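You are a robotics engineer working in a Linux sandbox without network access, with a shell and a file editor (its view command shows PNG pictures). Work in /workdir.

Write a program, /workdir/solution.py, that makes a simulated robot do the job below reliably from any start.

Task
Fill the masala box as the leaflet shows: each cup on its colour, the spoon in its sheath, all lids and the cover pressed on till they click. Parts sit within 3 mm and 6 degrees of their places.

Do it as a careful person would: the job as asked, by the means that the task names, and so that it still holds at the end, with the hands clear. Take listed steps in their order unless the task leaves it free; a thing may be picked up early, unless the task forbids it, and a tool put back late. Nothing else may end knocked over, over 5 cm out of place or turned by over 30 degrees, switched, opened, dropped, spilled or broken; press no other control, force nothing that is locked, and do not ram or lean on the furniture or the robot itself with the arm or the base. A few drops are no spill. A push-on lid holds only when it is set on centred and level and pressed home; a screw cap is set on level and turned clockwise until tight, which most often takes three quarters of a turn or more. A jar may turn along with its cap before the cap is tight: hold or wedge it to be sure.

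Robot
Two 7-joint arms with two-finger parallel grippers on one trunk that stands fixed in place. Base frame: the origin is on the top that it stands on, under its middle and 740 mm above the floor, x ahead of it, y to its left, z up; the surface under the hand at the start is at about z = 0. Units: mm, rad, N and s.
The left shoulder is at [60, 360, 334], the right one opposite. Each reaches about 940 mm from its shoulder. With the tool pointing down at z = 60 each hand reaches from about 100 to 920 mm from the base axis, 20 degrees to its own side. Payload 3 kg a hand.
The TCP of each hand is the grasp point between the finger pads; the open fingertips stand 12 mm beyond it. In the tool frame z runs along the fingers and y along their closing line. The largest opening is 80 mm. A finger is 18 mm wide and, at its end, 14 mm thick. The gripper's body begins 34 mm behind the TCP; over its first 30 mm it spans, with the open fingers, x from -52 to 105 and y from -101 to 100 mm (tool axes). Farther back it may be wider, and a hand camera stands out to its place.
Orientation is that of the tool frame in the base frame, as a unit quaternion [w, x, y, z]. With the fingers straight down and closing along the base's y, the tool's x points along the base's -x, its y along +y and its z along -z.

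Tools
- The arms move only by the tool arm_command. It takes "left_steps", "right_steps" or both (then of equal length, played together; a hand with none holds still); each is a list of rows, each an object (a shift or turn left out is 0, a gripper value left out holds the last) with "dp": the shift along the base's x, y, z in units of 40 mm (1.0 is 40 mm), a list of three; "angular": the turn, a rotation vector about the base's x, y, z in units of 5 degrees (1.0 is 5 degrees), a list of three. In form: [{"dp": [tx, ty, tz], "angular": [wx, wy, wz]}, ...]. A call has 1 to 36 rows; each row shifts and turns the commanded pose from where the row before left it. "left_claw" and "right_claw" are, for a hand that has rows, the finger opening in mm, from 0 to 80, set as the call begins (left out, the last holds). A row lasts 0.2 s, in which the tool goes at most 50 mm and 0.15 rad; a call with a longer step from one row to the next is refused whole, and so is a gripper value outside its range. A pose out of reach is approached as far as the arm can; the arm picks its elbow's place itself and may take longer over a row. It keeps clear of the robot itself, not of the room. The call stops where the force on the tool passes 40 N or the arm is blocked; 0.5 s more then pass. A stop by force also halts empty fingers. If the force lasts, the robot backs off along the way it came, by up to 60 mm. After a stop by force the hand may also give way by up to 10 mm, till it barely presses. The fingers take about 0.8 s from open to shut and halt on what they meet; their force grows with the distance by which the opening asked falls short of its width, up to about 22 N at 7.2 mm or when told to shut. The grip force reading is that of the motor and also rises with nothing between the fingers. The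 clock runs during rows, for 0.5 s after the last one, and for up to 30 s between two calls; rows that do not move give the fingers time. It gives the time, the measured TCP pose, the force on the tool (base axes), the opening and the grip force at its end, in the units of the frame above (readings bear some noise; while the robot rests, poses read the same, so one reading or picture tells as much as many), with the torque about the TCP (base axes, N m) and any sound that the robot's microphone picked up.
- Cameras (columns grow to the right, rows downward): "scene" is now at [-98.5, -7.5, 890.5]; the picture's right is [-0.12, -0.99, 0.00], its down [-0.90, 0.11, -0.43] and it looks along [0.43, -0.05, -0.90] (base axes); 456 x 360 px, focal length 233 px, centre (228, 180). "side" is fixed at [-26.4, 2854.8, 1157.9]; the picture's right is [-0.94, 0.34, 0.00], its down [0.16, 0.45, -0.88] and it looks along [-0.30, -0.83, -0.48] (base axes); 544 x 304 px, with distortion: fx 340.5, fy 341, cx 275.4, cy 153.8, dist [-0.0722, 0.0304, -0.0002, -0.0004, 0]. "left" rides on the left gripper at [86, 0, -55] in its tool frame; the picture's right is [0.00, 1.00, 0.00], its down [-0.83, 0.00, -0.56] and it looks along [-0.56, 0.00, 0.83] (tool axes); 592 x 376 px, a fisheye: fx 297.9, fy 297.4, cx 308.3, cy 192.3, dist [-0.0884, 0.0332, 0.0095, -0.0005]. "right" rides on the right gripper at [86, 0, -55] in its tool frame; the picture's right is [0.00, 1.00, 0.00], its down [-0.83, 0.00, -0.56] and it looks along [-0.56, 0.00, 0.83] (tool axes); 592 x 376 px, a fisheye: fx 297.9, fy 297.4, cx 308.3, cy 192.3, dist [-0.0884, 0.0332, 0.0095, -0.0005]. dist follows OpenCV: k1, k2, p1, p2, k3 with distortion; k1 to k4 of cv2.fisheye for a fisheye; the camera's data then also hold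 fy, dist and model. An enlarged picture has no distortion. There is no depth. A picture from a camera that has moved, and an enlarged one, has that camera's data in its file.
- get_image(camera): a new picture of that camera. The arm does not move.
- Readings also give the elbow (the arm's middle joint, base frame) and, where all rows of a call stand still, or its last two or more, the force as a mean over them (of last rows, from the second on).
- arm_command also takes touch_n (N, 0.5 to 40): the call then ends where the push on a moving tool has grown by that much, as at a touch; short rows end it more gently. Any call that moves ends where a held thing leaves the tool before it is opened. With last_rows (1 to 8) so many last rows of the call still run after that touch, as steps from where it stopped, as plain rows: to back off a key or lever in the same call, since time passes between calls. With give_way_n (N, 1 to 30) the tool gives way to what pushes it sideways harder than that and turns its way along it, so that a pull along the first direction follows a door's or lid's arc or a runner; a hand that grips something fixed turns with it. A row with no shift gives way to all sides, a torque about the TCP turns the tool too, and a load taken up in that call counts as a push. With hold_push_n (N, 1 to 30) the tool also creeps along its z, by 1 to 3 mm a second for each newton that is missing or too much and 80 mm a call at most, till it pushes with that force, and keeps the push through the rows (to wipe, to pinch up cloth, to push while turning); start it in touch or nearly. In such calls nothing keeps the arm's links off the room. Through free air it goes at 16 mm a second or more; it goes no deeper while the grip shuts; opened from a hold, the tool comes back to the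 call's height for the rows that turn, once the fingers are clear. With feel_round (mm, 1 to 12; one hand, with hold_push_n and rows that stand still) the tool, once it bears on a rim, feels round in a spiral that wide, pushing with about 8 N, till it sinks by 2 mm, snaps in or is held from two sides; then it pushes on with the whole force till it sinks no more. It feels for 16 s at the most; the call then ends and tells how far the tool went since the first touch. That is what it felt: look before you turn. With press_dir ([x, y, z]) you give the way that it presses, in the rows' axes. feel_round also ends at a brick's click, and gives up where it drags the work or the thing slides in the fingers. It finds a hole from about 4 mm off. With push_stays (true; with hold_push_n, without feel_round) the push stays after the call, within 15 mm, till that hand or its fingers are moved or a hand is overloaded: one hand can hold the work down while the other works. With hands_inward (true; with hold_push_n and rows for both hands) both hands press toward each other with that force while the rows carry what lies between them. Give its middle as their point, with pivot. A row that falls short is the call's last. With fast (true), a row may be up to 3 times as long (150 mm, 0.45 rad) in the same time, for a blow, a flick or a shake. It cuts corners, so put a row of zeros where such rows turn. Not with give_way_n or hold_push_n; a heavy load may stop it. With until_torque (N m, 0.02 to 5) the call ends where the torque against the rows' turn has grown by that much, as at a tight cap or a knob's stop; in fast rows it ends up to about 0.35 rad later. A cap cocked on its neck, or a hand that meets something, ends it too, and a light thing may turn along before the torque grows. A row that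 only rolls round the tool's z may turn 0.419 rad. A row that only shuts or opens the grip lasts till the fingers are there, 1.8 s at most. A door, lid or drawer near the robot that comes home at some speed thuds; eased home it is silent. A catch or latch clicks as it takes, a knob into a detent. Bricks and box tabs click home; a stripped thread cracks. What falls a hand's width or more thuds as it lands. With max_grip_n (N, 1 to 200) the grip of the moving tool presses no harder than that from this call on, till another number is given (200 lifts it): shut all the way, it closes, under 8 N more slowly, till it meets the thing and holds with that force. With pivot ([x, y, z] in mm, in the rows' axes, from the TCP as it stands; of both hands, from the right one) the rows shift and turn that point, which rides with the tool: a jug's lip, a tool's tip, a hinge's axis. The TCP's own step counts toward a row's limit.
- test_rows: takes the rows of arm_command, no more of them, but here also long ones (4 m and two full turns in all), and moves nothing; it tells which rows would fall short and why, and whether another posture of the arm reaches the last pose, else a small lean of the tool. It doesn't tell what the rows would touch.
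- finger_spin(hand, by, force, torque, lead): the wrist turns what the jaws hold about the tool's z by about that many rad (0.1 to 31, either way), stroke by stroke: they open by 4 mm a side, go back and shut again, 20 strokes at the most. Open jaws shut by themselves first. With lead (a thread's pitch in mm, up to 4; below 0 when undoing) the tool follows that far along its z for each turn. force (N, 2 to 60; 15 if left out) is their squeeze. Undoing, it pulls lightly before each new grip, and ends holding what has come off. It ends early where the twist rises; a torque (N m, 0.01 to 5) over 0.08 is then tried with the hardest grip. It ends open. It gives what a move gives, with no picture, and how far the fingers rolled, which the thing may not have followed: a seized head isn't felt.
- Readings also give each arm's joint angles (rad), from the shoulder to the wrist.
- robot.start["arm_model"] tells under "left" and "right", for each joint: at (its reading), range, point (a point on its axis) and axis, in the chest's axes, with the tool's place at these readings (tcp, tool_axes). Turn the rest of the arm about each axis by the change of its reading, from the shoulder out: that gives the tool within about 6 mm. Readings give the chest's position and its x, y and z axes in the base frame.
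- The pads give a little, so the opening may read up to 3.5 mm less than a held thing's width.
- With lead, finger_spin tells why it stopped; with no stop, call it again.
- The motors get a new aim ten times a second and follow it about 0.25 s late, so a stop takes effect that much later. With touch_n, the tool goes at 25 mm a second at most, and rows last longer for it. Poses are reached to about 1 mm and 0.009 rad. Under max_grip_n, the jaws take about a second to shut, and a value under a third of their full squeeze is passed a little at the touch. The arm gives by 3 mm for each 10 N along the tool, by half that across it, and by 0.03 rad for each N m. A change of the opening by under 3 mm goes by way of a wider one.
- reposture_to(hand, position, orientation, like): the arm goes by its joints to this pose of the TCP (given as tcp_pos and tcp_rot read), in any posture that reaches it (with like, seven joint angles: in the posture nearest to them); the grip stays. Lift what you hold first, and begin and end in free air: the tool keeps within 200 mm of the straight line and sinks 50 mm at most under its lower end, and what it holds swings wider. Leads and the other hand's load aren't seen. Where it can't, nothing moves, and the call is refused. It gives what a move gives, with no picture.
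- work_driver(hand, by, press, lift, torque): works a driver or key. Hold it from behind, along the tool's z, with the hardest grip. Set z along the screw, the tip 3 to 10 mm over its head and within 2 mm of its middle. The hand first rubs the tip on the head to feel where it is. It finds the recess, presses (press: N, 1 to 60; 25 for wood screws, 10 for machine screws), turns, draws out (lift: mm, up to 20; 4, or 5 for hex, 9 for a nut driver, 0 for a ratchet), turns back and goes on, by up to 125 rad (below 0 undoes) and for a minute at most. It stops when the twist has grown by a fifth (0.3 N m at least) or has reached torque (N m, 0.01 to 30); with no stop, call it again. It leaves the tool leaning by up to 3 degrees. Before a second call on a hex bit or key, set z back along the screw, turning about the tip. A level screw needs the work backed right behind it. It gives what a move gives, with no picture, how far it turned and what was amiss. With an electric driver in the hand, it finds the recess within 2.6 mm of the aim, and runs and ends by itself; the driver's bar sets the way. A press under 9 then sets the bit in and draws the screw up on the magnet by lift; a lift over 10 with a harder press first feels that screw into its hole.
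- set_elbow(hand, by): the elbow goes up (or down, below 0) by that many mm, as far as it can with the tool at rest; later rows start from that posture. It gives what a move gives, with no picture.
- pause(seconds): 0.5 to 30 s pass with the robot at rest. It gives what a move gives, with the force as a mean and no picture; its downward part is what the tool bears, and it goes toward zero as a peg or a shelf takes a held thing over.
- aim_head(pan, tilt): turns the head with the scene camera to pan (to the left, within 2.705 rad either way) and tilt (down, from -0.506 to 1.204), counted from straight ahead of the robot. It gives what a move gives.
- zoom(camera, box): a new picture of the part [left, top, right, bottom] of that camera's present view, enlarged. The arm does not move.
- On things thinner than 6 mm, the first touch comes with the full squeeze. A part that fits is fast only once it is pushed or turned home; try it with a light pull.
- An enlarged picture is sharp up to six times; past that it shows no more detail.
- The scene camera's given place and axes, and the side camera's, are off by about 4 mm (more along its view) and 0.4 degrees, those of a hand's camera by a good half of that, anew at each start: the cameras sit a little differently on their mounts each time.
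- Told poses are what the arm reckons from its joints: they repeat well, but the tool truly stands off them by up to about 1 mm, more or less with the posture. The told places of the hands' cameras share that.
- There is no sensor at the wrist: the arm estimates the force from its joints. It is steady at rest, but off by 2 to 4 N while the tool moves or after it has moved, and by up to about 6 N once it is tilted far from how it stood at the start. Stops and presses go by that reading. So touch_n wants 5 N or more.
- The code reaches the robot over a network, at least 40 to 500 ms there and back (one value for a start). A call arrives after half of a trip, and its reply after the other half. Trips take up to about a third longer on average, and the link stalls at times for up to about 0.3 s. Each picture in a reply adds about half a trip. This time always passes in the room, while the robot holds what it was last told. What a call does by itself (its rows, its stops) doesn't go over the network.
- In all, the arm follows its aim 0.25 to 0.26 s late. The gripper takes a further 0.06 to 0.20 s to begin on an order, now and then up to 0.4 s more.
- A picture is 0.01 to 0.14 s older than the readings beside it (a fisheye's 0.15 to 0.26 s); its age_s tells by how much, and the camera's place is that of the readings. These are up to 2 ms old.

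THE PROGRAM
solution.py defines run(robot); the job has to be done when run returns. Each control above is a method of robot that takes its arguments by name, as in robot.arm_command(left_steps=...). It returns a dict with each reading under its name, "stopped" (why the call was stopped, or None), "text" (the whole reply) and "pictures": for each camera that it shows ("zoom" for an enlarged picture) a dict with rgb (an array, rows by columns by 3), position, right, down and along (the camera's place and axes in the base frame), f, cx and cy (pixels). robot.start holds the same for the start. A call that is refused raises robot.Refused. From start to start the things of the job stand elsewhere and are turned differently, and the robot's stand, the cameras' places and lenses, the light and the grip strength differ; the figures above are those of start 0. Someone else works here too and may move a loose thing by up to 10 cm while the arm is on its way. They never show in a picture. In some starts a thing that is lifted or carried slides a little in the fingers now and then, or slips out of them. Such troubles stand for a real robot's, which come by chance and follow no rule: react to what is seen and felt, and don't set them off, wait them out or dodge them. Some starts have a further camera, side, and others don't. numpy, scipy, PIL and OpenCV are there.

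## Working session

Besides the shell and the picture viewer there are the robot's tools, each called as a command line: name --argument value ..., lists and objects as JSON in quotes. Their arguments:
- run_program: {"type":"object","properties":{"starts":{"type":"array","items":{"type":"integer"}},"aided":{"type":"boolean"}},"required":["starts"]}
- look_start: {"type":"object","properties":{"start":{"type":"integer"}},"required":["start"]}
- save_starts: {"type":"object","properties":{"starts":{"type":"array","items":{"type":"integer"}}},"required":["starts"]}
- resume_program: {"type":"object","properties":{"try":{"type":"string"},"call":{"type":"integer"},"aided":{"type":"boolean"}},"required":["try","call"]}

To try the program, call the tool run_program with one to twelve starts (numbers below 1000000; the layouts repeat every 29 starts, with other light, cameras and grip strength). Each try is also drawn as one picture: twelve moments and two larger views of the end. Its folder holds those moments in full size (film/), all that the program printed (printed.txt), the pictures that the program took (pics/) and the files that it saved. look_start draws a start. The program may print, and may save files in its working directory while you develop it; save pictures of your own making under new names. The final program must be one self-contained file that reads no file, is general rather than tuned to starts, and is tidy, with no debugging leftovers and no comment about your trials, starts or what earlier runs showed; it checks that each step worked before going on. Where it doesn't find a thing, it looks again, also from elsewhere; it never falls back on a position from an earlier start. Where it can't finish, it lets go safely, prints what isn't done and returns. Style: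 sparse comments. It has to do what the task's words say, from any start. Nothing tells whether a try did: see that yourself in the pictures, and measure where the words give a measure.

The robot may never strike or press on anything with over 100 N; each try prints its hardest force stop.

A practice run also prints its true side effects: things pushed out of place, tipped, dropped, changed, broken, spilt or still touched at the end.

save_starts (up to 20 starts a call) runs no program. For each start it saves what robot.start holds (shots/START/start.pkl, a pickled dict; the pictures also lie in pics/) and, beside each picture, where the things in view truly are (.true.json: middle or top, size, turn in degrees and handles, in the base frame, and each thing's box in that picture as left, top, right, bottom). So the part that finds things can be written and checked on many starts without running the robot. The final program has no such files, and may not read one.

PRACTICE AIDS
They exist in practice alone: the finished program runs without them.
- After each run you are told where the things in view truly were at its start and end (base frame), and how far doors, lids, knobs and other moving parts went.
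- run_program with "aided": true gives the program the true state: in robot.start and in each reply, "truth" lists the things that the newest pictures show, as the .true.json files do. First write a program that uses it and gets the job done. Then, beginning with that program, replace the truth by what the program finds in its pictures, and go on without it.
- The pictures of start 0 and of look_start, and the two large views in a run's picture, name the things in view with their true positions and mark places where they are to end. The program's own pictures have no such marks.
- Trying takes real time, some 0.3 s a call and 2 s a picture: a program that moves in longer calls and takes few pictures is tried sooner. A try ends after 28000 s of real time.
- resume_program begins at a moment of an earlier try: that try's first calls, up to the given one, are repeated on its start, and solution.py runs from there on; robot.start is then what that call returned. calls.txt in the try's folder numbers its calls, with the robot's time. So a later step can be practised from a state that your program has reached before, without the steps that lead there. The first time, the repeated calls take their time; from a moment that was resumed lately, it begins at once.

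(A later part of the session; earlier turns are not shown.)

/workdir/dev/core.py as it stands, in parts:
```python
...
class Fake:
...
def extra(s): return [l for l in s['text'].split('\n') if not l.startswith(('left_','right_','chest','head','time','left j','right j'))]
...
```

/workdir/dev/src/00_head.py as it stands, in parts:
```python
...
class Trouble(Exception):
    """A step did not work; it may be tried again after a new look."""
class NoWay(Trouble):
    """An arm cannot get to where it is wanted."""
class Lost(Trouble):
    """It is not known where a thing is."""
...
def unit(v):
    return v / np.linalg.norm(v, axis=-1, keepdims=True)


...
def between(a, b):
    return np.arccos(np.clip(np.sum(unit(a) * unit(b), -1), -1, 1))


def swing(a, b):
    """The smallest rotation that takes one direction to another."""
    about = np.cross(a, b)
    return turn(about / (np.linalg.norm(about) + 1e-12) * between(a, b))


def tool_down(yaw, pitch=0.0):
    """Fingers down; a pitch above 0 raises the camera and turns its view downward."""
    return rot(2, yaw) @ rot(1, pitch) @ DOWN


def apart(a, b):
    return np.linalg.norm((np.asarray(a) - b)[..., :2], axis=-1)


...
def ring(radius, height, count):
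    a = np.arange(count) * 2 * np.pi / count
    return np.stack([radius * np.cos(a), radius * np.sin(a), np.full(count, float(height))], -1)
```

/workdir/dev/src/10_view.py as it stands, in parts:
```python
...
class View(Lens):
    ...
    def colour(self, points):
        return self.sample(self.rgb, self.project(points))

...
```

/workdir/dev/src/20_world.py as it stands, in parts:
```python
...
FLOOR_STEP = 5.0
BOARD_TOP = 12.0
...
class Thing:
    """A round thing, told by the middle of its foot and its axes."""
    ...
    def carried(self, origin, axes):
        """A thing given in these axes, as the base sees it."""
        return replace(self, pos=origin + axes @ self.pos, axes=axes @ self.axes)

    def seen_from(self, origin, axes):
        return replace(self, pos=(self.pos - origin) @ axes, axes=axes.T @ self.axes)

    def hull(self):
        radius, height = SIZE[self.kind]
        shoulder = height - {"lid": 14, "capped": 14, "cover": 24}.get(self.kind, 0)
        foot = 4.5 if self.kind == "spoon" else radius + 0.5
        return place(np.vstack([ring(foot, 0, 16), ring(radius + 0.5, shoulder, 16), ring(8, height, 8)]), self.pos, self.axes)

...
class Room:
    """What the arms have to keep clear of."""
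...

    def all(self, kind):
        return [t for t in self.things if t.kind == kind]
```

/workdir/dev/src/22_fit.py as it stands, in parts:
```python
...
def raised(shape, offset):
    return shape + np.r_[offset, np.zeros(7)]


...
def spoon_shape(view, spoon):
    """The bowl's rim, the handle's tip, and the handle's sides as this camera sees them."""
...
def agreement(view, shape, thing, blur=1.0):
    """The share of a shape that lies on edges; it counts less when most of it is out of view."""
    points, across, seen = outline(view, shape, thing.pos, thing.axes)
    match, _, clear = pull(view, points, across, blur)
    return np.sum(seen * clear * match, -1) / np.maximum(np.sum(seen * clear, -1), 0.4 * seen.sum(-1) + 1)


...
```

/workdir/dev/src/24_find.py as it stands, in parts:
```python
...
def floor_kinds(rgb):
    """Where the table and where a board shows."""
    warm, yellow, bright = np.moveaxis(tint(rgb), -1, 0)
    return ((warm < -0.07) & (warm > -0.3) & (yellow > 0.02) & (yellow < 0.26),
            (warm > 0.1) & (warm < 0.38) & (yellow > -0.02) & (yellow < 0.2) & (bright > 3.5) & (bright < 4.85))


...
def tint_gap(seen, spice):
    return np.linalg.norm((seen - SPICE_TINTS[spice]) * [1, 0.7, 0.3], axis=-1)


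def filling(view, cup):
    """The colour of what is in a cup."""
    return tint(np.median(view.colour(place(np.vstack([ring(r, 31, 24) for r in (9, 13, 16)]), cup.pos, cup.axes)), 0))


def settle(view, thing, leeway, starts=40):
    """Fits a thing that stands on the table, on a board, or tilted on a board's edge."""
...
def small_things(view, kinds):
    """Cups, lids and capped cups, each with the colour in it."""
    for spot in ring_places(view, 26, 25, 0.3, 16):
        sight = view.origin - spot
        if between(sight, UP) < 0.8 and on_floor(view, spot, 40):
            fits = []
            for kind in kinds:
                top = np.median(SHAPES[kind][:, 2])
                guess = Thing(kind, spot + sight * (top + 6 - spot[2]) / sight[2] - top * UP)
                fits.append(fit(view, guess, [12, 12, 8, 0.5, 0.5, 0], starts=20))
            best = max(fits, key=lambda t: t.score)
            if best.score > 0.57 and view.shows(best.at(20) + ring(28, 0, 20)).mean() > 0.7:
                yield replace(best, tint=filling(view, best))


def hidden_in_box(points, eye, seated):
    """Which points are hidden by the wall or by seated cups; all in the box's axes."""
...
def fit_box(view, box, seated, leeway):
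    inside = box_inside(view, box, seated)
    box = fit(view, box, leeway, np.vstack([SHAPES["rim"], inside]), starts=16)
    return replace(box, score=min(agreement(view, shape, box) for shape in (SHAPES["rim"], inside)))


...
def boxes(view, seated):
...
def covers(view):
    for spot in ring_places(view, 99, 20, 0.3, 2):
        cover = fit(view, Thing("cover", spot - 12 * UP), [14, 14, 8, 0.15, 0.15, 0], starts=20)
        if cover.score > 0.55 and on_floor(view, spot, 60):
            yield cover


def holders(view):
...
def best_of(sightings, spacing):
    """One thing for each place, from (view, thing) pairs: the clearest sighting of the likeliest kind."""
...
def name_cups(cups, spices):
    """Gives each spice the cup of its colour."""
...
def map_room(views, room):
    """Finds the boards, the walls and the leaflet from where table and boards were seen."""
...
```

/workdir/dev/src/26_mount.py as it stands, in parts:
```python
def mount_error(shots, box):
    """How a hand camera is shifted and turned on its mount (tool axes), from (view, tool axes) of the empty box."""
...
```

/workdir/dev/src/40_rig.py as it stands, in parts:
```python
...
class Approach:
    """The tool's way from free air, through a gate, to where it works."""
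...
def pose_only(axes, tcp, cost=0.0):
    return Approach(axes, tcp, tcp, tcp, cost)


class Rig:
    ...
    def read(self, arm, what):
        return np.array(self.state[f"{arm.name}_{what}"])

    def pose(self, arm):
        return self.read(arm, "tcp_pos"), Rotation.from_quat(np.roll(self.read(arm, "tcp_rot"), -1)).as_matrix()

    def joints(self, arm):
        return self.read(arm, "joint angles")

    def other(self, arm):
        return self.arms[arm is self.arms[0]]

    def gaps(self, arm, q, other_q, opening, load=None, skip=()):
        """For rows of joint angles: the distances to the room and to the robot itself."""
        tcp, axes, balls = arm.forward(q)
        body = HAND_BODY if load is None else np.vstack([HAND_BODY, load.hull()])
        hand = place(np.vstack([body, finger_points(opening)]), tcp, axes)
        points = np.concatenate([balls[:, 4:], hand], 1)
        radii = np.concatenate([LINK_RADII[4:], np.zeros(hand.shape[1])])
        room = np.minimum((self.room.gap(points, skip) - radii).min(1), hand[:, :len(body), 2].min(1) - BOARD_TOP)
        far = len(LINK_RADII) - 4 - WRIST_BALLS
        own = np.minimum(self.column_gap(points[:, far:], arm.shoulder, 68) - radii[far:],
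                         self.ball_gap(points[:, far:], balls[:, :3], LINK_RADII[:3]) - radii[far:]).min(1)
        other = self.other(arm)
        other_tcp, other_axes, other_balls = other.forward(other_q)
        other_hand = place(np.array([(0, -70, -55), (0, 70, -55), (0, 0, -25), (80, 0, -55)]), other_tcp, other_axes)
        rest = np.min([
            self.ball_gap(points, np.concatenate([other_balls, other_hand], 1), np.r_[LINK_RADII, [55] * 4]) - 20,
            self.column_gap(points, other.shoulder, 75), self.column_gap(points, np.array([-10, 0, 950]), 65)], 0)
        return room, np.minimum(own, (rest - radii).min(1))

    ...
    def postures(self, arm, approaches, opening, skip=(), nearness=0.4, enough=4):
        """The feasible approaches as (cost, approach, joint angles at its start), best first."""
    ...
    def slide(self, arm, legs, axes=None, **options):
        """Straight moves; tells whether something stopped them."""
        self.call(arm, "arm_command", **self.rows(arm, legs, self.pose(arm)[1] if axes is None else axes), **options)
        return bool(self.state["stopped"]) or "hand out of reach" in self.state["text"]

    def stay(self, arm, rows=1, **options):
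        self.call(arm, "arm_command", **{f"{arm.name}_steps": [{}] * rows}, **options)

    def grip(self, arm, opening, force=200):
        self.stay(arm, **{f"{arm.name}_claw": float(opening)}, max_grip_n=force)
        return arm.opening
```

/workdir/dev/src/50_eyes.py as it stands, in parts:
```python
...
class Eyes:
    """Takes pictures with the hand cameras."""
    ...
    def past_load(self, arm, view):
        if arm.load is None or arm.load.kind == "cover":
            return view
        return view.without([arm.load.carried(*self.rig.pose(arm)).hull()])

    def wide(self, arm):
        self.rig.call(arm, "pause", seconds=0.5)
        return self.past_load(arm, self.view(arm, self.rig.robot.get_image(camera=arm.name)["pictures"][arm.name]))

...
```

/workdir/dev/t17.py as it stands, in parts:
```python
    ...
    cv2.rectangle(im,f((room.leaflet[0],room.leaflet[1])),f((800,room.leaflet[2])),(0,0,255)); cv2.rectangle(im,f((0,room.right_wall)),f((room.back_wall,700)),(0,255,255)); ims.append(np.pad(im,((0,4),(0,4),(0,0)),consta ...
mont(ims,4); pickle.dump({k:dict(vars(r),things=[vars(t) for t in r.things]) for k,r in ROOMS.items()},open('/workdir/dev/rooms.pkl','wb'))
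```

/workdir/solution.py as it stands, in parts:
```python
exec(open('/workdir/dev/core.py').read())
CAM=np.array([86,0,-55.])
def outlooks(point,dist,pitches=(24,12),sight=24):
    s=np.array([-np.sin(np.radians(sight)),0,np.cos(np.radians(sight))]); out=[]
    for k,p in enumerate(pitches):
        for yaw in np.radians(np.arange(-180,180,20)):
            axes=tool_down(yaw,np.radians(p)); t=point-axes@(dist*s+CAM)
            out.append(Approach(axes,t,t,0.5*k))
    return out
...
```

```bash
cd /workdir; cat > dev/src/55_grips.py <<'E'
# ---------------------------------------------------------------- holding and placing

# Opening before the grip, width when held, and squeeze.
GRIPS = {"lid": (30, 13, 200), "capped": (30, 13, 200), "cup": (70, 52, 200), "cover": (46, 26, 200),
         "spoon": (28, 15.7, 12)}
PITCH_COSTS = {0: 0, 15: 0.1, 30: 0.8, -15: 0.8, 40: 1.6, -27: 2, 50: 2.5}


def holds(kind):
    """The ways to hold a kind of thing, plainest first: the thing in the tool's axes, with a cost."""
    thing = Thing(kind, np.zeros(3))
    if kind == "spoon":
        return [(thing.seen_from(np.array([-5, 0, 53]), tool_down(yaw, np.radians(pitch))), cost)
                for yaw, pitch, cost in ((0, -10, 0), (np.pi, 10, 3))]
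    tips = {"lid": 12.5, "capped": 12.5 + LID_ON_CUP, "cup": 10, "cover": 16}[kind]
    return [(thing.seen_from(UP * (tips + 12 * np.cos(pitch) + 9 * abs(np.sin(pitch))), tool_down(0, pitch)), cost)
            for pitch, cost in zip(np.radians(list(PITCH_COSTS)), PITCH_COSTS.values())]


@dataclass
class Berth:
    """Where a thing's foot is or is to be, fixed to the thing that is looked at for it."""
    on: Thing
    offset: tuple = (0, 0, 0)
    lift: float = 25
    back: tuple = (0, 0, -70)
    pitches: tuple = (-90, 90)

    @property
    def foot(self):
        return self.on.pos + self.on.axes @ self.offset

    @property
    def skip(self):
        return () if self.on.kind == "box" else (self.on,)

    def way(self, hold, axes):
        """The approach that turns the tool least from these axes."""
        if hold.kind == "spoon":
            axes = self.on.axes @ hold.axes.T
        else:
            axes = swing(axes @ hold.axis, self.on.axis) @ axes
        end = self.foot - axes @ hold.pos
        gate = end + self.lift * self.on.axis
        return Approach(axes, gate + axes @ self.back, gate, end)

    def ways(self, hold):
        return [self.way(hold, self.on.axes @ rot(2, yaw) @ hold.axes.T) for yaw in YAWS[:1 if hold.kind == "spoon" else None]]

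    def suits(self, hold):
        return self.pitches[0] < np.degrees(np.arctan2(hold.axis[0], -hold.axis[2])) < self.pitches[1]
E
cat > dev/src/60_job.py <<'E'
# ---------------------------------------------------------------- the job

SURVEY = {"left": ((500, 350), (250, 350), (250, 100), (500, 100)),
          "right": ((500, -150), (250, -150), (250, -400), (250, -620), (500, -620), (500, -400))}
SURVEY_SHIFTS = ((0, 0), (90, 120), (-70, -90))
TOUCH = 8.0


class Job:
    def __init__(self, robot):
        self.room = Room()
        self.rig = Rig(robot, self.room)
        self.eyes = Eyes(self.rig)
        self.seated, self.capped = [], []
        self.stowed = self.surveyed = False
        self.taken_from = None

    def one(self, kind):
        things = self.room.all(kind)
        if not things:
            raise Lost(f"no {kind} is to be seen")
        return things[0]

    # ------------------------------------------------------------ where things are

    def sightings(self, view, kinds):
        small = [kind for kind in kinds if kind in ("cup", "lid", "capped")]
        return [*(boxes(view, self.seated) if "box" in kinds else ()), *(covers(view) if "cover" in kinds else ()),
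                *(holders(view) if "holder" in kinds else ()), *(small_things(view, small) if small else ())]

    def survey(self):
        """Looks over the whole table, and again from other places while something is missing."""
        left = [spice for spice in SEATS if spice not in self.seated]
        unlidded = [spice for spice in left if spice not in self.capped]
        wanted = {"box": 1, "cover": 1, "holder": int(not self.stowed), "cup": len(unlidded), "lid": len(unlidded),
                  "capped": len(left) - len(unlidded)}
        views, seen = [], []
        for shift in SURVEY_SHIFTS:
            for arm in self.rig.arms:
                for aim in SURVEY[arm.name]:
                    try:
                        self.rig.go(arm, outlooks(np.r_[np.add(aim, shift), 0]))
                    except NoWay:
                        continue
                    views.append(self.eyes.wide(arm))
                    seen += [(views[-1], t) for t in self.sightings(views[-1], [k for k in wanted if wanted[k]])]
            self.take_stock(seen, unlidded)
            map_room(views, self.room)
            if all(len(self.room.all(kind)) >= count for kind, count in wanted.items()):
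                break
        self.surveyed = True

    def take_stock(self, seen, unlidded):
        def best(kinds, spacing):
            return best_of([pair for pair in seen if pair[1].kind in kinds], spacing)

        box, cover = best(["box"], 150)[:1], best(["cover"], 150)[:1]
        small = [t for t in best(["cup", "lid", "capped"], 45) if all(apart(t.pos, b.pos) > 110 for b in box)]
        cups = name_cups([t for t in small if t.kind == "cup"], unlidded)
        lids = [t for t in small if t.kind == "lid"][:len(unlidded)]
        capped = [replace(t, spice=spice) for t, spice in zip((t for t in small if t.kind == "capped"),
                                                              (s for s in self.capped if s not in self.seated))]
        things = box + cover + cups + lids + capped
        holder = [h for h in best(["holder"], 30) if all(apart(h.pos, t.pos) > SIZE[t.kind][0] for t in things)][:1]
        self.room.things = things + (holder or self.room.all("holder"))
        if not self.stowed:
            self.room.things += [replace(h, kind="spoon") for h in self.room.all("holder")]

    def calibrate(self, arm):
        """Learns how the hand's camera is mounted by turning it over the box."""
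        box, shots = self.one("box"), []
        self.rig.go(arm, [pose_only(tool_down(yaw), box.at(170)) for yaw in YAWS])
        tcp, axes = self.rig.pose(arm)
        roll = self.rig.joints(arm)[6]
        for goal in np.clip(roll, arm.low[6] + 1.5, arm.high[6] - 1.5) + np.array([1.2, 0, -1.2]):
            turned = axes @ rot(2, (goal - roll) * arm.sign[6])
            self.rig.slide(arm, [(tcp, 25)], turned)
            shots.append((self.eyes.close(arm, box.hull()), self.rig.pose(arm)[1]))
        mount, found = mount_error(shots, fit_box(shots[1][0], box, (), [10, 10, 6, 0, 0, 0.1]))
        if found.score < 0.45:
            raise Lost("the box is not where it was seen")
        arm.mount, box.pos, box.axes = mount, found.pos, found.axes

    def measure(self, view, berth):
        """The thing that a berth is fixed to, if it is near where it is thought to be."""
        thing = berth.on
        if thing.kind == "spot":
            table, board = floor_kinds(view.colour(thing.pos + np.vstack([ring(r, 0, 24) for r in (10, 22, 34)])))
            return thing if np.mean(board if thing.pos[2] > 6 else table) > 0.6 else None
        if thing.kind == "box":
            box = fit_box(view, replace(thing, pos=thing.pos * [1, 1, 0]), self.seated, [8, 8, 1, 0, 0, 0.1])
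            if box.score < 0.45:
                return None
            detail = (raised(SHAPES["sheath"], SHEATH * [1, 1, 0]) if np.allclose(berth.offset, SHEATH) else
                      raised(SHAPES["disc"], berth.offset) if berth.offset[2] < 10 else SHAPES["rim"])
            detail = detail[~hidden_in_box(detail[:, :3], (view.origin - box.pos) @ box.axes, self.seated)]
            near = fit(view, box, [1.5, 1.5, 0, 0, 0, 0], detail, starts=8) if len(detail) > 10 else box
            return near if near.score > 0.6 else box
        if thing.kind in ("holder", "spoon"):
            found = fit(view, replace(thing, kind="holder", axes=np.eye(3)), [8, 8, 1, 0, 0, 0], starts=20)
            if found.score < 0.4:
                return None
            if thing.kind == "holder":
                return found
            yaws = rot(2, np.radians(np.arange(0, 360, 3)))
            scores = agreement(view, SHAPES["spoon"], replace(found, axes=yaws), 2.0)
            spoon = replace(found, kind="spoon", axes=yaws[np.argmax(scores)])
            spoon = fit(view, spoon, [0.7, 0.7, 0.5, 0.03, 0.03, 0.1], spoon_shape(view, spoon)[:-64], starts=12)
            return spoon if spoon.score > 0.3 else None
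        found = settle(view, thing, 10)
        if thing.kind == "cup" and tint_gap(filling(view, found), thing.spice) > 0.45:
            return None
        return found if found.score > 0.52 else None

    def measure_load(self, arm, view):
        tcp, axes = self.rig.pose(arm)
        load = arm.load.carried(tcp, axes)
        if load.kind == "spoon":
            found = fit(view, load, [3, 2, 1.5, 0.05, 0.1, 0.05], spoon_shape(view, load), axes, 20)
        else:
            found = fit(view, load, [4, 1.5, 4, 0.04, 0.2, 0.04], None, axes, 24)
        if found.score < 0.35:
            raise Trouble(f"the {load.kind} does not sit well in the hand")
        arm.load = found.seen_from(tcp, axes)

    def sight(self, arm, berth):
        """Measures a berth, and the load with it, in one picture."""
        thing = berth.on
        area = [berth.foot + np.vstack([ring(60, z, 8) for z in (0, 30)]) if thing.kind in ("box", "spot") else thing.hull()]
        if arm.load:
            area.append(arm.load.carried(*self.rig.pose(arm)).hull())
        view = self.eyes.close(arm, np.vstack(area))
        if arm.load:
            self.measure_load(arm, view)
        found = self.measure(self.eyes.past_load(arm, view), berth)
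        if found:
            thing.pos, thing.axes = found.pos, found.axes
        return bool(found)

    def search(self, arm, thing):
        """Looks round for a thing that is no longer where it was."""
        if thing.kind == "spot":
            raise Lost("a place that was free is taken")
        self.rig.go(arm, outlooks(thing.pos * [1, 1, 0], 300))
        kinds = ["holder"] if thing.kind == "spoon" else ["cup", "lid"] if thing.kind in ("cup", "lid") else [thing.kind]
        view = self.eyes.wide(arm)
        others = [t for t in self.room.all(thing.kind) if t is not thing]
        found = [t for t in self.sightings(view, kinds)
                 if t.kind == thing.kind.replace("spoon", "holder") and apart(t.pos, thing.pos) < 150
                 and all(apart(t.pos, other.pos) > 25 for other in others)
                 and (t.kind != "cup" or tint_gap(t.tint, thing.spice) < 0.4)]
        if not found:
            raise Lost(f"the {thing.kind} is not where it was seen")
        best = max(found, key=lambda t: t.score)
        for moved in [thing] + (self.room.all("holder") if thing.kind == "spoon" else []):
            moved.pos, moved.axes = best.pos, best.axes

    def free_spots(self, radius):
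        """Flat, free places between the arms, the roomiest first."""
        points = self.room.floor
        level = np.round(points[..., 2] / BOARD_TOP) * BOARD_TOP
        size = int(2 * radius / FLOOR_STEP) + 1
        flat = cv2.erode((np.abs(points[..., 2] - level) < 2).astype(np.uint8), np.ones((size, size))) > 0
        points = np.dstack([points[..., :2], level])[flat]
        room = self.room.gap(points + 10 * UP) - radius
        worth = np.minimum(room, 70) - 0.25 * np.linalg.norm((points[:, :2] - [330, 0]) * [1, 0.6], axis=1)
        worth[(room < 15) | (apart(points, np.array([-10, 0, 0])) < 200)] = -np.inf
        while np.isfinite(worth.max(initial=-np.inf)):
            spot = points[np.argmax(worth)]
            worth[apart(points, spot) < 50] = -np.inf
            yield Thing("spot", spot)

    # ------------------------------------------------------------ handling

    def pick_berth(self, thing):
        return Berth(thing, back=(0, 0, -105)) if thing.kind == "cover" else Berth(thing)

    def effort(self, arm, hold, berth):
        found = berth.suits(hold) and self.rig.postures(arm, berth.ways(hold), GRIPS[hold.kind][0], berth.skip, 0, 1)
        return found[0][0] if found else np.inf

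    def choose(self, things, onward):
        """The easiest arm, hold and thing; onward(arm, hold) tells the effort of what follows."""
        best = (np.inf, None, None, None)
        for hold, cost in holds(things[0].kind):
            for arm in self.rig.arms:
                rest = cost + onward(arm, hold) if cost < best[0] else np.inf
                for thing in things:
                    if rest < best[0]:
                        total = rest + self.effort(arm, hold, self.pick_berth(thing))
                        best = min(best, (total, arm, hold, thing), key=lambda option: option[0])
        return best[1:]

    def hover(self, arm, berth, hold=None):
        """Goes over a berth and looks; gives the way in."""
        for _ in range(4):
            planned = self.rig.go(arm, berth.ways(hold or arm.load), berth.skip)
            if not self.sight(arm, berth):
                self.search(arm, berth.on)
                continue
            way = berth.way(hold or arm.load, planned.axes)
            near = self.rig.postures(arm, [way], arm.opening, berth.skip, 10, 1)
            if near and np.linalg.norm(way.end - planned.end) < 15 and np.abs(near[0][2] - self.rig.joints(arm)).max() < 0.3:
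                return way
        raise Lost(f"the {berth.on.kind} cannot be made out")

    def lower(self, arm, way, beyond):
        """Goes through the gate and on until it touches; tells how far short of the end that is."""
        axis = unit(way.gate - way.end)
        if self.rig.slide(arm, [(way.gate, 15)], way.axes):
            raise Trouble(f"the {arm.name} hand was stopped on its way in")
        self.rig.slide(arm, [(way.gate, 5), (way.end + 10 * axis, 5), (way.end - beyond * axis, 2)], way.axes, touch_n=TOUCH)
        return (self.rig.pose(arm)[0] - way.end) @ axis

    def rise(self, arm, way):
        self.rig.slide(arm, [(self.rig.pose(arm)[0] + way.gate - way.end, 10), (way.start, 20)])

    def pick(self, arm, hold, thing):
        opening, width, force = GRIPS[thing.kind]
        if abs(arm.opening - opening) > 2:
            self.rig.grip(arm, opening)
        way = self.hover(arm, self.pick_berth(thing), hold)
        if self.lower(arm, way, 0) > 2.5 or abs(self.rig.grip(arm, 0, force) - width) > 2.5:
            self.rig.grip(arm, opening)
            self.rise(arm, way)
            raise Trouble(f"the {thing.kind} was missed")
        self.room.things.remove(thing)
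        self.taken_from = replace(thing, kind="spot")
        arm.load = replace(thing.seen_from(*self.rig.pose(arm)))
        self.rise(arm, way)

    def release(self, arm, way):
        thing, arm.load = arm.load.carried(*self.rig.pose(arm)), None
        self.rig.grip(arm, GRIPS[thing.kind][1] + 10)
        self.rise(arm, way)
        return thing

    def put_down(self, arm):
        kind = arm.load.kind
        if kind == "spoon":
            holder = self.one("holder")
            berths = (Berth(replace(holder, axes=rot(2, yaw)), lift=32) for yaw in YAWS[np.argsort(np.abs(YAWS))])
        elif kind == "cover":
            berths = [Berth(self.taken_from)]
        else:
            berths = (Berth(spot, lift=40, back=(-20, 0, -55)) for spot in self.free_spots(SIZE[kind][0] + 3))
        for berth in berths:
            if self.effort(arm, arm.load, berth) < 6:
                way = self.hover(arm, berth)
                self.lower(arm, way, 2)
                self.room.things.append(self.release(arm, way))
                return
        raise NoWay(f"there is no place to put the {kind} down")

    def fetch(self, things, onward):
        """Picks up one of the things in a hold that suits what follows, by way of a free spot if need be."""
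        kind = things[0].kind
        for _ in range(3):
            arm, hold, thing = self.choose(things, onward)
            if arm:
                self.pick(arm, hold, thing)
                return arm
            self.shift(things)
            things = self.room.all(kind)[-1:]
        raise NoWay(f"the {kind} cannot be taken to its place")

    def shift(self, things):
        arm, hold, thing = self.choose(things, lambda arm, hold: 0)
        if not arm or thing.kind in ("spoon", "cover"):
            raise NoWay(f"the {things[0].kind} is out of reach")
        self.pick(arm, hold, thing)
        self.put_down(arm)

    def heard_click(self):
        return any(line.startswith("heard") and ("snap" in line or "click" in line)
                   for line in self.rig.state["text"].split("\n"))

    def press_on(self, arm, berth, force):
        """Sets the held lid or cover on and presses till it clicks."""
        for _ in range(3):
            way = self.hover(arm, berth)
            short = self.lower(arm, way, 3)
            if not self.heard_click() and short < 9:
                self.rig.stay(arm, 8, hold_push_n=force, press_dir=(-berth.on.axis).tolist())
            if self.heard_click():
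                return way
            self.rise(arm, way)
        raise Trouble(f"the {arm.load.kind} did not click")

    def set_in(self, arm, berth):
        """Lowers the load into its seat or sheath and lets go."""
        for _ in range(4):
            way = self.hover(arm, berth)
            if self.lower(arm, way, 1.5) < 2.5:
                return self.release(arm, way)
            self.rise(arm, way)
        raise Trouble(f"the {arm.load.kind} did not go into its place")

    # ------------------------------------------------------------ the steps

    def prepare(self):
        for arm in self.rig.arms:
            if arm.mount is None:
                self.calibrate(arm)

    def stow_spoon(self):
        berth = Berth(self.one("box"), SHEATH, 32)
        self.set_in(self.fetch([self.one("spoon")], partial(self.effort, berth=berth)), berth)
        self.stowed = True

    def cup(self, spice):
        for thing in self.room.things:
            if thing.spice == spice:
                return thing
        raise Lost(f"the {spice} cup is not to be seen")

    def fill(self, spice):
        seat = Berth(self.one("box"), SEATS[spice], 82, (-28, 0, -25), (-20, 35))
        arm = None if spice in self.capped else self.cap(spice, seat)
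        arm = arm or self.fetch([self.cup(spice)], partial(self.effort, berth=seat))
        self.set_in(arm, seat)
        self.seated.append(spice)

    def cap(self, spice, seat):
        """Presses a lid on the cup; gives the arm if it can go on to the seat with the same hold."""
        def berth():
            return Berth(self.cup(spice), LID_ON_CUP * UP, back=(-8, 0, -70), pitches=(-5, 55))

        def onward(arm, hold):
            effort = self.effort(arm, hold, berth())
            as_cup = replace(hold, kind="capped", pos=hold.at(-LID_ON_CUP))
            return effort + (effort < np.inf and min(self.effort(arm, as_cup, seat), 4))

        self.one("lid")
        if all(self.effort(arm, hold, berth()) == np.inf for hold, _ in holds("lid") for arm in self.rig.arms):
            self.shift([self.cup(spice)])
        arm = self.fetch(self.room.all("lid"), onward)
        way = self.press_on(arm, berth(), 12)
        self.capped.append(spice)
        self.room.things.remove(self.cup(spice))
        arm.load = replace(arm.load, kind="capped", pos=arm.load.at(-LID_ON_CUP), spice=spice)
        self.rise(arm, way)
        if self.effort(arm, arm.load, seat) < 6:
            return arm
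        self.put_down(arm)

    def close(self):
        berth = Berth(self.one("box"), COVER_ON_BOX * UP, 30, (0, 0, -60), (-5, 20))
        arm = self.fetch([self.one("cover")], partial(self.effort, berth=berth))
        self.room.things.append(self.release(arm, self.press_on(arm, berth, 18)))

    # ------------------------------------------------------------ when a step fails

    def clear_hands(self):
        for arm in self.rig.arms:
            tcp, axes = self.rig.pose(arm)
            if arm.load is None and arm.opening < 20:
                self.rig.grip(arm, 26)
            if tcp[2] < 140:
                self.rig.slide(arm, [(tcp + 25 * UP, 10), (np.r_[tcp[:2], 150], 20)])
            if arm.load:
                self.put_down(arm)

    def attempt(self, name, step):
        for tries in range(6):
            try:
                if tries:
                    self.clear_hands()
                if not self.surveyed:
                    self.survey()
                step()
                return True
            except Trouble as trouble:
                print(f"{name}: {trouble}")
                self.surveyed &= not isinstance(trouble, Lost) and tries == 0
        return False

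    def finish(self):
        for move in (self.clear_hands, *(partial(self.rig.park, arm) for arm in self.rig.arms)):
            try:
                move()
            except Trouble as trouble:
                print(f"while clearing the hands: {trouble}")


def run(robot):
    job = Job(robot)
    steps = [("cameras checked", job.prepare), ("spoon in its sheath", job.stow_spoon),
             *((f"{spice} cup capped and seated", partial(job.fill, spice)) for spice in SEATS),
             ("cover pressed on", job.close)]
    while steps and job.attempt(*steps[0]):
        steps.pop(0)
    job.finish()
    print("Not done: " + "; ".join(name for name, _ in steps) if steps else "The masala box is filled and closed.")
E
cat > dev/debug.py <<'E'


# ================= dev only
import pickle as _pk, time as _tm, traceback as _tb
np.set_printoptions(precision=1, suppress=True, linewidth=200)
_LOG = dict(truth={}, n=0, shots=[], t0=_tm.time(), depth=0)
_NAMES = {'box': 'masala box', 'lid': 'cup lid', 'spoon': 'spice spoon', 'cover': 'window cover'}
def _true(t):
    T = _LOG.get('last') or []
    name = _NAMES.get(t.kind, f'{t.spice} cup')
    h = 18.5 if t.kind == 'capped' else SIZE[t.kind][1] / 2
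    c = [u for u in T if u['name'] == name]
    if not c: return ''
    u = min(c, key=lambda u: np.linalg.norm(t.at(h) - u['centre']))
    return f" err {t.at(h) - u['centre']} tilt {u['tilt']}" + (f" yaw {u['yaw'] + 90}" if t.kind in ('box', 'spoon') else '')
def _d(x):
    if isinstance(x, Thing): return f"<{x.kind}{' ' + x.spice if x.spice else ''} {x.pos} t{np.degrees(x.tilt):.1f}" + (f" y{np.degrees(np.arctan2(x.axes[1, 0], x.axes[0, 0])):.1f}" if x.kind in ('box', 'spoon') else '') + f" s{x.score:.2f}>"
    if isinstance(x, Arm): return x.name
    if isinstance(x, Berth): return 'B' + _d(x.on)
    if isinstance(x, Approach): return f"way {x.end} lean {np.degrees(between(x.axes[:, 2], -UP)):.0f} yaw {np.degrees(np.arctan2(-x.axes[1, 0], -x.axes[0, 0])):.0f}"
    if isinstance(x, (tuple, list)): return '(' + ', '.join(map(_d, x[:4])) + ')'
    if isinstance(x, (float, np.floating)): return f'{x:.1f}'
    if isinstance(x, (str, int, bool, np.bool_)) or x is None: return str(x)
    return '.'
def _say(*a): print(f"[{_LOG['n']:3d}]" + '  ' * _LOG['depth'], *a, flush=True)
class _Spy:
    def __init__(s, r): s.r, s.start, s.Refused = r, r.start, r.Refused
    def __getattr__(s, k):
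        def f(**a):
            out = getattr(s.r, k)(**a)
            if k != 'test_rows': _LOG['n'] += 1
            if out.get('truth') and out.get('pictures'): _LOG['last'] = out['truth']
            odd = [l for l in out['text'].split('\n') if l.startswith('heard') or 'reach' in l and 'every row is in' not in l]
            if out.get('stopped') or odd: _say('!', k, (out.get('stopped') or '')[:110], [o[:160] for o in odd])
            return out
        return f
def _wrap(cls, name, pre=False, post=True):
    f = getattr(cls, name)
    def g(self, *a, **k):
        if pre: _say(name, _d(a))
        _LOG['depth'] += pre
        try: out = f(self, *a, **k)
        finally: _LOG['depth'] -= pre
        if post: _say(name, '->', _d(out), post(self, out, *a) if callable(post) else '')
        return out
    setattr(cls, name, g)
for _n in ('pick', 'put_down', 'search', 'press_on', 'set_in', 'fill', 'clear_hands', 'shift'): _wrap(Job, _n, True, False)
_wrap(Job, 'survey', True, lambda s, o: ''.join('\n        ' + _d(t) for t in s.room.things) + f' {s.room.right_wall} {s.room.back_wall} {np.array(s.room.leaflet)}')
_wrap(Job, 'calibrate', False, lambda s, o, arm: f'{arm.name} {arm.mount[:3]} {np.degrees(arm.mount[3:]) * 10}')
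_wrap(Job, 'measure', False, lambda s, o, v, b: _true(o) if o else '')
_wrap(Job, 'measure_load', False, lambda s, o, arm, v: f'{arm.load.pos} ax {np.degrees(arm.load.axis[:2])} s{arm.load.score:.2f}' + _true(arm.load.carried(*s.rig.pose(arm))))
_wrap(Job, 'lower', False, lambda s, o, arm, way, *b: f"{_d(way)} off {s.rig.pose(arm)[0] - way.end} F {s.rig.read(arm, 'wrist_force')}")
_wrap(Job, 'choose', False, lambda s, o, *a: f'pitch {np.degrees(np.arctan2(o[1].axis[0], -o[1].axis[2])):.0f}' if o[0] else '')
_wrap(Rig, 'grip', False)
def _keep(f):
    def g(self, arm, picture):
        v = f(self, arm, picture)
        if _KEEP:
            pic = dict(picture, rgb=cv2.imencode('.png', picture['rgb'])[1])
            with open('shots.pkl', 'ab') as fh:
                _pk.dump(dict(n=_LOG['n'], arm=arm.name, pic=pic, pose=self.rig.pose(arm), opening=arm.opening, mount=arm.mount, balance=self.balance[arm], load=arm.load and vars(arm.load), truth=_LOG.get('last'),
                              things=[vars(t).copy() for t in self.rig.room.things], seated=list(_LOG['job'].seated)), fh)
        return v
    return g
_KEEP = True
Eyes.view = _keep(Eyes.view)
_init = Job.__init__
def _init2(self, robot): _init(self, robot); _LOG['job'] = self
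Job.__init__ = _init2
_run = run
def run(robot):
    try: _run(_Spy(robot))
    except Exception: print(_tb.format_exc())
    print('wall %.0f cpu %.0f calls %d' % (_tm.time() - _LOG['t0'], _tm.process_time(), _LOG['n']))
E
cat > dev/build.sh <<'E'
#!/bin/bash
# build.sh [debug [extra.py]]
cd /workdir
python - "$@" <<'P'
import glob,sys
parts=[open(f).read().strip('\n') for f in sorted(glob.glob('dev/src/*.py'))]
s='\n\n\n'.join(parts)+'\n'
if len(sys.argv)>1: s+=open('dev/debug.py').read()
for f in sys.argv[2:]: s+='\n'+open(f).read()
open('solution.py','w').write(s); compile(s,'solution.py','exec'); print(len(s.split('\n')),'lines')
P
E
chmod +x dev/build.sh; dev/build.sh debug
cat > dev/t20.py <<'E'
exec(open('/workdir/dev/core.py').read())
R=pickle.load(open('/workdir/dev/rooms.pkl','rb'))
pitch=lambda h:round(np.degrees(np.arctan2(h.axis[0],-h.axis[2])))
for s,r in R.items():
    job=Job(Fake(s)); vars(job.room).update(r); job.room.things=[Thing(**t) for t in r['things']]; job.room.things.append(replace(job.one('holder'),kind='spoon')); t0=time.time(); out=[]
    box=job.one('box'); b=Berth(box,SHEATH,32); a,h,t=job.choose([job.one('spoon')],partial(job.effort,berth=b)); out.append(('spoon',a and a.name[0],a and pitch(h)))
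    job.room.things.remove(job.one('spoon'))
    for sp in SEATS:
        seat=Berth(box,SEATS[sp],82,(-28,0,-25),(-20,35)); cb=Berth(job.cup(sp),LID_ON_CUP*UP,back=(-8,0,-70),pitches=(-5,55))
        def onward(arm,hold):
            e=job.effort(arm,hold,cb); return e+(e<np.inf and min(job.effort(arm,replace(hold,kind='capped',pos=hold.at(-30)),seat),4))
        a,h,t=job.choose(job.room.all('lid'),onward); tag=''
        if not a:
            can=any(job.effort(arm,hold,cb)<np.inf for hold,_ in holds('lid') for arm in job.rig.arms)
            a,h,t=job.choose(job.room.all('lid'),lambda a,h:0); tag='SHIFT lid' if can else 'SHIFT CUP'
            if not a: out.append((sp,'NOLID')); continue
        elif job.effort(a,replace(h,kind='capped',pos=h.at(-30)),seat)>6: tag='regrip'
        out.append((sp[:3],a.name[0],pitch(h),tag)); job.room.things.remove(t); job.room.things.remove(job.cup(sp))
    b=Berth(box,COVER_ON_BOX*UP,30,(0,0,-60),(-5,20)); a,h,t=job.choose([job.one('cover')],partial(job.effort,berth=b)); out.append(('cover',a and a.name[0],a and pitch(h)))
    print(s,' | '.join(' '.join(map(str,o)).strip() for o in out),[t.pos for t,_ in zip(job.free_spots(33),range(2))],'%.0fs'%(time.time()-t0),flush=True)
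E
python dev/t20.py
```

```text
1497 lines
0 spoon r -10 | sal r 15 | chi r 15 | pep r 15 | car r 40 regrip | tur l 40 regrip | fen r 50 regrip | coriander NOLID | cover l 15 [array([365., 170.,  12.]), array([215.,  40.,   0.])] 12s
1 spoon r -10 | sal l 0 | chi l 30 | pep r 15 | car r 15 | tur l 30 | fen r 30 | cor r 40 regrip | cover r 15 [array([360.,  75.,  12.]), array([335., 120.,  12.])] 8s
2 spoon l -10 | sal l 15 | chi r 15 | pep l 15 | car l 15 | tur r 30 | fen r 30 | cor l 30 | cover r 15 [array([335.,  20.,  12.]), array([360., -25.,  12.])] 7s
3 spoon l -10 | sal l 15 | chi r 15 | pep r 30 | car r 15 | tur r 40 regrip | fen r 30 | cor l -27 SHIFT lid | cover r 15 [array([370.,  45.,  12.]), array([355.,  95.,  12.])] 11s
4 spoon l -10 | sal l 15 | chi r 30 | pep r 15 | car l 30 | tur r 30 | fen r 30 | cor l -27 SHIFT lid | cover r 15 [array([365.,  60.,  12.]), array([345., 110.,  12.])] 9s
6 spoon l -10 | sal l 0 | chi r 15 | pep l 15 | car r 15 | tur r 15 | fen l 30 | cor r 30 | cover r 15 [array([340.,  15.,  12.]), array([310.,  55.,  12.])] 7s
9 spoon r -10 | sal l 15 | chi r 0 | pep r 15 | car r 30 | tur r 15 | fen r 50 regrip | cor r 50 regrip | cover r 15 [array([355.,  80.,  12.]), array([330., 125.,  12.])] 9s
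10 spoon l -10 | sal l 0 | chi l 15 | pep r 0 | car l 30 | tur r 15 | fen r 30 | coriander NOLID | cover r 15 [array([350.,   5.,  12.]), array([390., -25.,  12.])] 9s
11 spoon r -10 | sal l 15 | chi l 30 | pep r 15 | car r 30 | tur r 30 | fen r 40 regrip | cor l 40 regrip | cover l 15 [array([400.,  60.,   0.]), array([415.,  10.,   0.])] 7s
14 spoon l -10 | sal l 15 | chi r 15 | pep l 15 | car l 15 | tur l 30 | fen r 50 regrip | coriander NOLID | cover r 15 [array([340.,  20.,  12.]), array([365., -25.,  12.])] 7s
21 spoon r -10 | sal r 15 | chi r 0 | pep r 30 | car l 15 | tur r 15 | fen l 50 regrip | cor r 50 regrip | cover r 15 [array([365.,  65.,  12.]), array([340., 115.,  12.])] 9s
22 spoon l -10 | sal l 15 | chi l 15 | pep l 15 | car l 15 | tur r 15 | fen r 50 regrip | cor r 30 | cover r 15 [array([335.,  15.,  12.]), array([365., -25.,  12.])] 6s
24 spoon l -10 | sal l 0 | chi r 15 | pep l 15 | car r 15 | tur l 15 | fen l 30 | cor r 30 | cover r 15 [array([340.,  15.,  12.]), array([310.,  55.,  12.])] 7s
27 spoon l 10 | sal l 15 | chi l 15 | pep r 30 | car l 15 | tur r 50 regrip | fen l -27 SHIFT lid | coriander NOLID | cover r 15 [array([330.,  15.,  12.]), array([330.,  65.,  12.])] 7s
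```

```bash
cd /workdir; cat > dev/t21.py <<'E'
exec(open('/workdir/dev/core.py').read())
R=pickle.load(open('/workdir/dev/rooms.pkl','rb'))
pitch=lambda h:round(np.degrees(np.arctan2(h.axis[0],-h.axis[2])))
for s,r in R.items():
    job=Job(Fake(s)); vars(job.room).update(r); job.room.things=[Thing(**t) for t in r['things']]; job.room.things.append(replace(job.one('holder'),kind='spoon'))
    for t in job.room.all('lid')+job.room.all('cup'):
        b=job.pick_berth(t) if t.kind=='lid' else Berth(t,LID_ON_CUP*UP,back=(-8,0,-70),pitches=(-5,55))
        e=np.array([[job.effort(a,h,b)+c for h,c in holds('lid')] for a in job.rig.arms])
        if e.min()>4.5:
            base=[apart(t.pos,a.shoulder) for a in job.rig.arms]+[apart(t.pos,np.array([-10,0,0]))]; a=job.rig.arms[np.argmin(base[:2])]
            near=min((apart(t.pos,u.pos)-SIZE[u.kind][0],u.kind) for u in job.room.things if u is not t)
            print(s,t.kind,t.pos,'tilt %.0f'%np.degrees(t.tilt),'outward lean %.0f'%np.degrees(np.arcsin(t.axis@unit((t.pos-a.shoulder)*[1,1,0]))),np.round(base),'near %.0f %s'%near,e.min(0))
print(list(PITCH_COSTS))
E
python dev/t21.py
```

```text
0 lid [ 210.36 -427.03    5.12] tilt 19 outward lean -17 [801. 165. 481.] near 82 lid [  inf   inf   inf   inf   inf 10.41  6.93]
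0 lid [212.24 301.71   3.63] tilt 24 outward lean -21 [163. 679. 375.] near 98 lid [inf inf inf inf inf inf inf]
1 lid [ 153.76 -500.5    -3.31] tilt 2 outward lean -2 [866. 169. 527.] near 70 lid [ inf  inf  inf  inf 4.84  inf 5.96]
3 lid [ 149.53 -267.08   -2.2 ] tilt 2 outward lean 1 [634. 129. 311.] near 125 box [ inf  inf  inf  inf  inf 6.14  inf]
3 lid [222.26 347.68  -3.59] tilt 3 outward lean -3 [163. 726. 418.] near 68 cup [ inf  inf  inf  inf 5.36 5.29 6.14]
9 lid [170.88 285.08  -3.59] tilt 2 outward lean -1 [134. 654. 338.] near 122 lid [ inf  inf  inf  inf  inf 5.22 7.82]
9 lid [ 209.97 -460.21   11.4 ] tilt 19 outward lean -16 [834. 180. 510.] near 63 lid [ inf  inf  inf 5.35  inf  inf 4.97]
10 lid [ 186.45 -324.64   -3.59] tilt 2 outward lean 1 [696. 131. 379.] near 104 box [inf inf inf inf inf inf inf]
11 lid [191.72 431.33  -3.59] tilt 3 outward lean -1 [150. 802. 476.] near 76 cup [ inf  inf  inf  inf 5.7   inf 6.21]
14 lid [ 191.47 -353.27   -2.1 ] tilt 2 outward lean 1 [725. 132. 407.] near 78 lid [inf inf inf inf inf inf inf]
14 lid [ 155.19 -454.37   -2.01] tilt 0 outward lean -0 [820. 134. 483.] near 78 lid [ inf  inf  inf  inf  inf  inf 6.52]
21 lid [ 183.56 -422.5    -3.59] tilt 3 outward lean -1 [792. 138. 465.] near 85 lid [ inf  inf  inf  inf  inf  inf 7.51]
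22 lid [ 219.86 -451.82    5.66] tilt 22 outward lean -19 [827. 184. 507.] near 80 lid [ inf  inf 8.06 7.34  inf  inf 5.01]
27 lid [ 144.57 -255.1    -3.29] tilt 1 outward lean -0 [621. 135. 298.] near 90 box [ inf  inf  inf  inf  inf 5.86  inf]
27 lid [ 160.3  -458.88   12.15] tilt 25 outward lean -18 [825. 141. 489.] near 138 cover [inf inf inf inf inf inf inf]
[0, 15, 30, -15, 40, -27, 50]
```

```bash
cd /workdir; python - <<'E'
p='dev/src/55_grips.py'; s=open(p).read()
s=s.replace('-27: 2, 50: 2.5}','-27: 2, 50: 2.5, -38: 3, 60: 3.2, -48: 4, 70: 4}'); open(p,'w').write(s)
p='dev/src/20_world.py'; s=open(p).read()
s=s.replace('''    def all(self, kind):''','''    def above_floor(self, points):
        """The height over the table where no board is near, else over a board."""
        if self.floor is None:
            return points[..., 2] - BOARD_TOP
        cell = np.clip(((points[..., :2] - self.floor[0, 0, :2]) / FLOOR_STEP).astype(int), 0, np.array(self.floor.shape[:2]) - 1)
        return points[..., 2] - np.minimum(3 * self.floor[cell[..., 0], cell[..., 1], 2], BOARD_TOP)

    def all(self, kind):'''); open(p,'w').write(s)
p='dev/src/40_rig.py'; s=open(p).read()
s=s.replace('hand[:, :len(body), 2].min(1) - BOARD_TOP)','self.room.above_floor(hand[:, :len(body)]).min(1))'); open(p,'w').write(s)
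p='dev/src/24_find.py'; s=open(p).read()
s=s.replace('''                yield replace(best, tint=filling(view, best))''','''                yield replace(best, pos=best.pos + sight * max(-best.pos[2], 0) / sight[2], tint=filling(view, best))'''); open(p,'w').write(s)
E
sed -i 's/^    for t in job.room.all(.lid.)+job/    for t in job.room.things: t.pos[2]=max(t.pos[2],0)\n&/' dev/t21.py; python dev/t21.py
```

```text
0 lid [ 210.36 -427.03    5.12] tilt 19 outward lean -17 [801. 165. 481.] near 82 lid [  inf   inf   inf   inf   inf 10.41  5.92   inf  5.93   inf  7.46]
1 lid [ 153.76 -500.5     0.  ] tilt 2 outward lean -2 [866. 169. 527.] near 70 lid [ inf  inf  inf  inf 4.87  inf 4.74 6.72 5.95  inf  inf]
3 lid [ 149.53 -267.08    0.  ] tilt 2 outward lean 1 [634. 129. 311.] near 125 box [ inf  inf  inf  inf  inf 4.71 6.26 6.76  inf  inf  inf]
3 lid [222.26 347.68   0.  ] tilt 3 outward lean -3 [163. 726. 418.] near 68 cup [ inf  inf  inf  inf 5.29 5.14 5.03 6.94 6.06  inf  inf]
9 lid [170.88 285.08   0.  ] tilt 2 outward lean -1 [134. 654. 338.] near 122 lid [ inf  inf  inf  inf  inf 4.68 6.28  inf  inf  inf  inf]
9 lid [ 209.97 -460.21   11.4 ] tilt 19 outward lean -16 [834. 180. 510.] near 63 lid [ inf  inf  inf 5.35  inf  inf 4.97  inf 5.15 6.84 6.46]
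10 lid [ 186.45 -324.64    0.  ] tilt 2 outward lean 1 [696. 131. 379.] near 104 box [ inf  inf  inf  inf  inf  inf 5.79 6.79 7.53  inf  inf]
11 lid [191.72 431.33   0.  ] tilt 3 outward lean -1 [150. 802. 476.] near 76 cup [ inf  inf  inf  inf 5.23  inf 4.51 7.04 6.03  inf  inf]
14 lid [ 191.47 -353.27    0.  ] tilt 2 outward lean 1 [725. 132. 407.] near 78 lid [ inf  inf  inf  inf  inf  inf 6.94  inf  inf  inf  inf]
14 lid [ 155.19 -454.37    0.  ] tilt 0 outward lean -0 [820. 134. 483.] near 78 lid [ inf  inf  inf  inf  inf  inf 5.9   inf 7.26  inf  inf]
21 lid [ 183.56 -422.5     0.  ] tilt 3 outward lean -1 [792. 138. 465.] near 85 lid [ inf  inf  inf  inf  inf  inf 6.11  inf  inf  inf  inf]
22 lid [ 219.86 -451.82    5.66] tilt 22 outward lean -19 [827. 184. 507.] near 80 lid [ inf  inf 8.06 7.34  inf  inf 4.78  inf 5.34  inf 6.91]
27 lid [ 144.57 -255.1     0.  ] tilt 1 outward lean -0 [621. 135. 298.] near 90 box [ inf  inf  inf  inf  inf 5.86 6.   5.46  inf  inf  inf]
27 lid [ 160.3  -458.88   12.15] tilt 25 outward lean -18 [825. 141. 489.] near 138 cover [ inf  inf  inf  inf  inf  inf  inf  inf 7.87  inf 7.29]
[0, 15, 30, -15, 40, -27, 50, -38, 60, -48, 70]
```

```bash
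cd /workdir; dev/build.sh debug
```

```text
1504 lines
```

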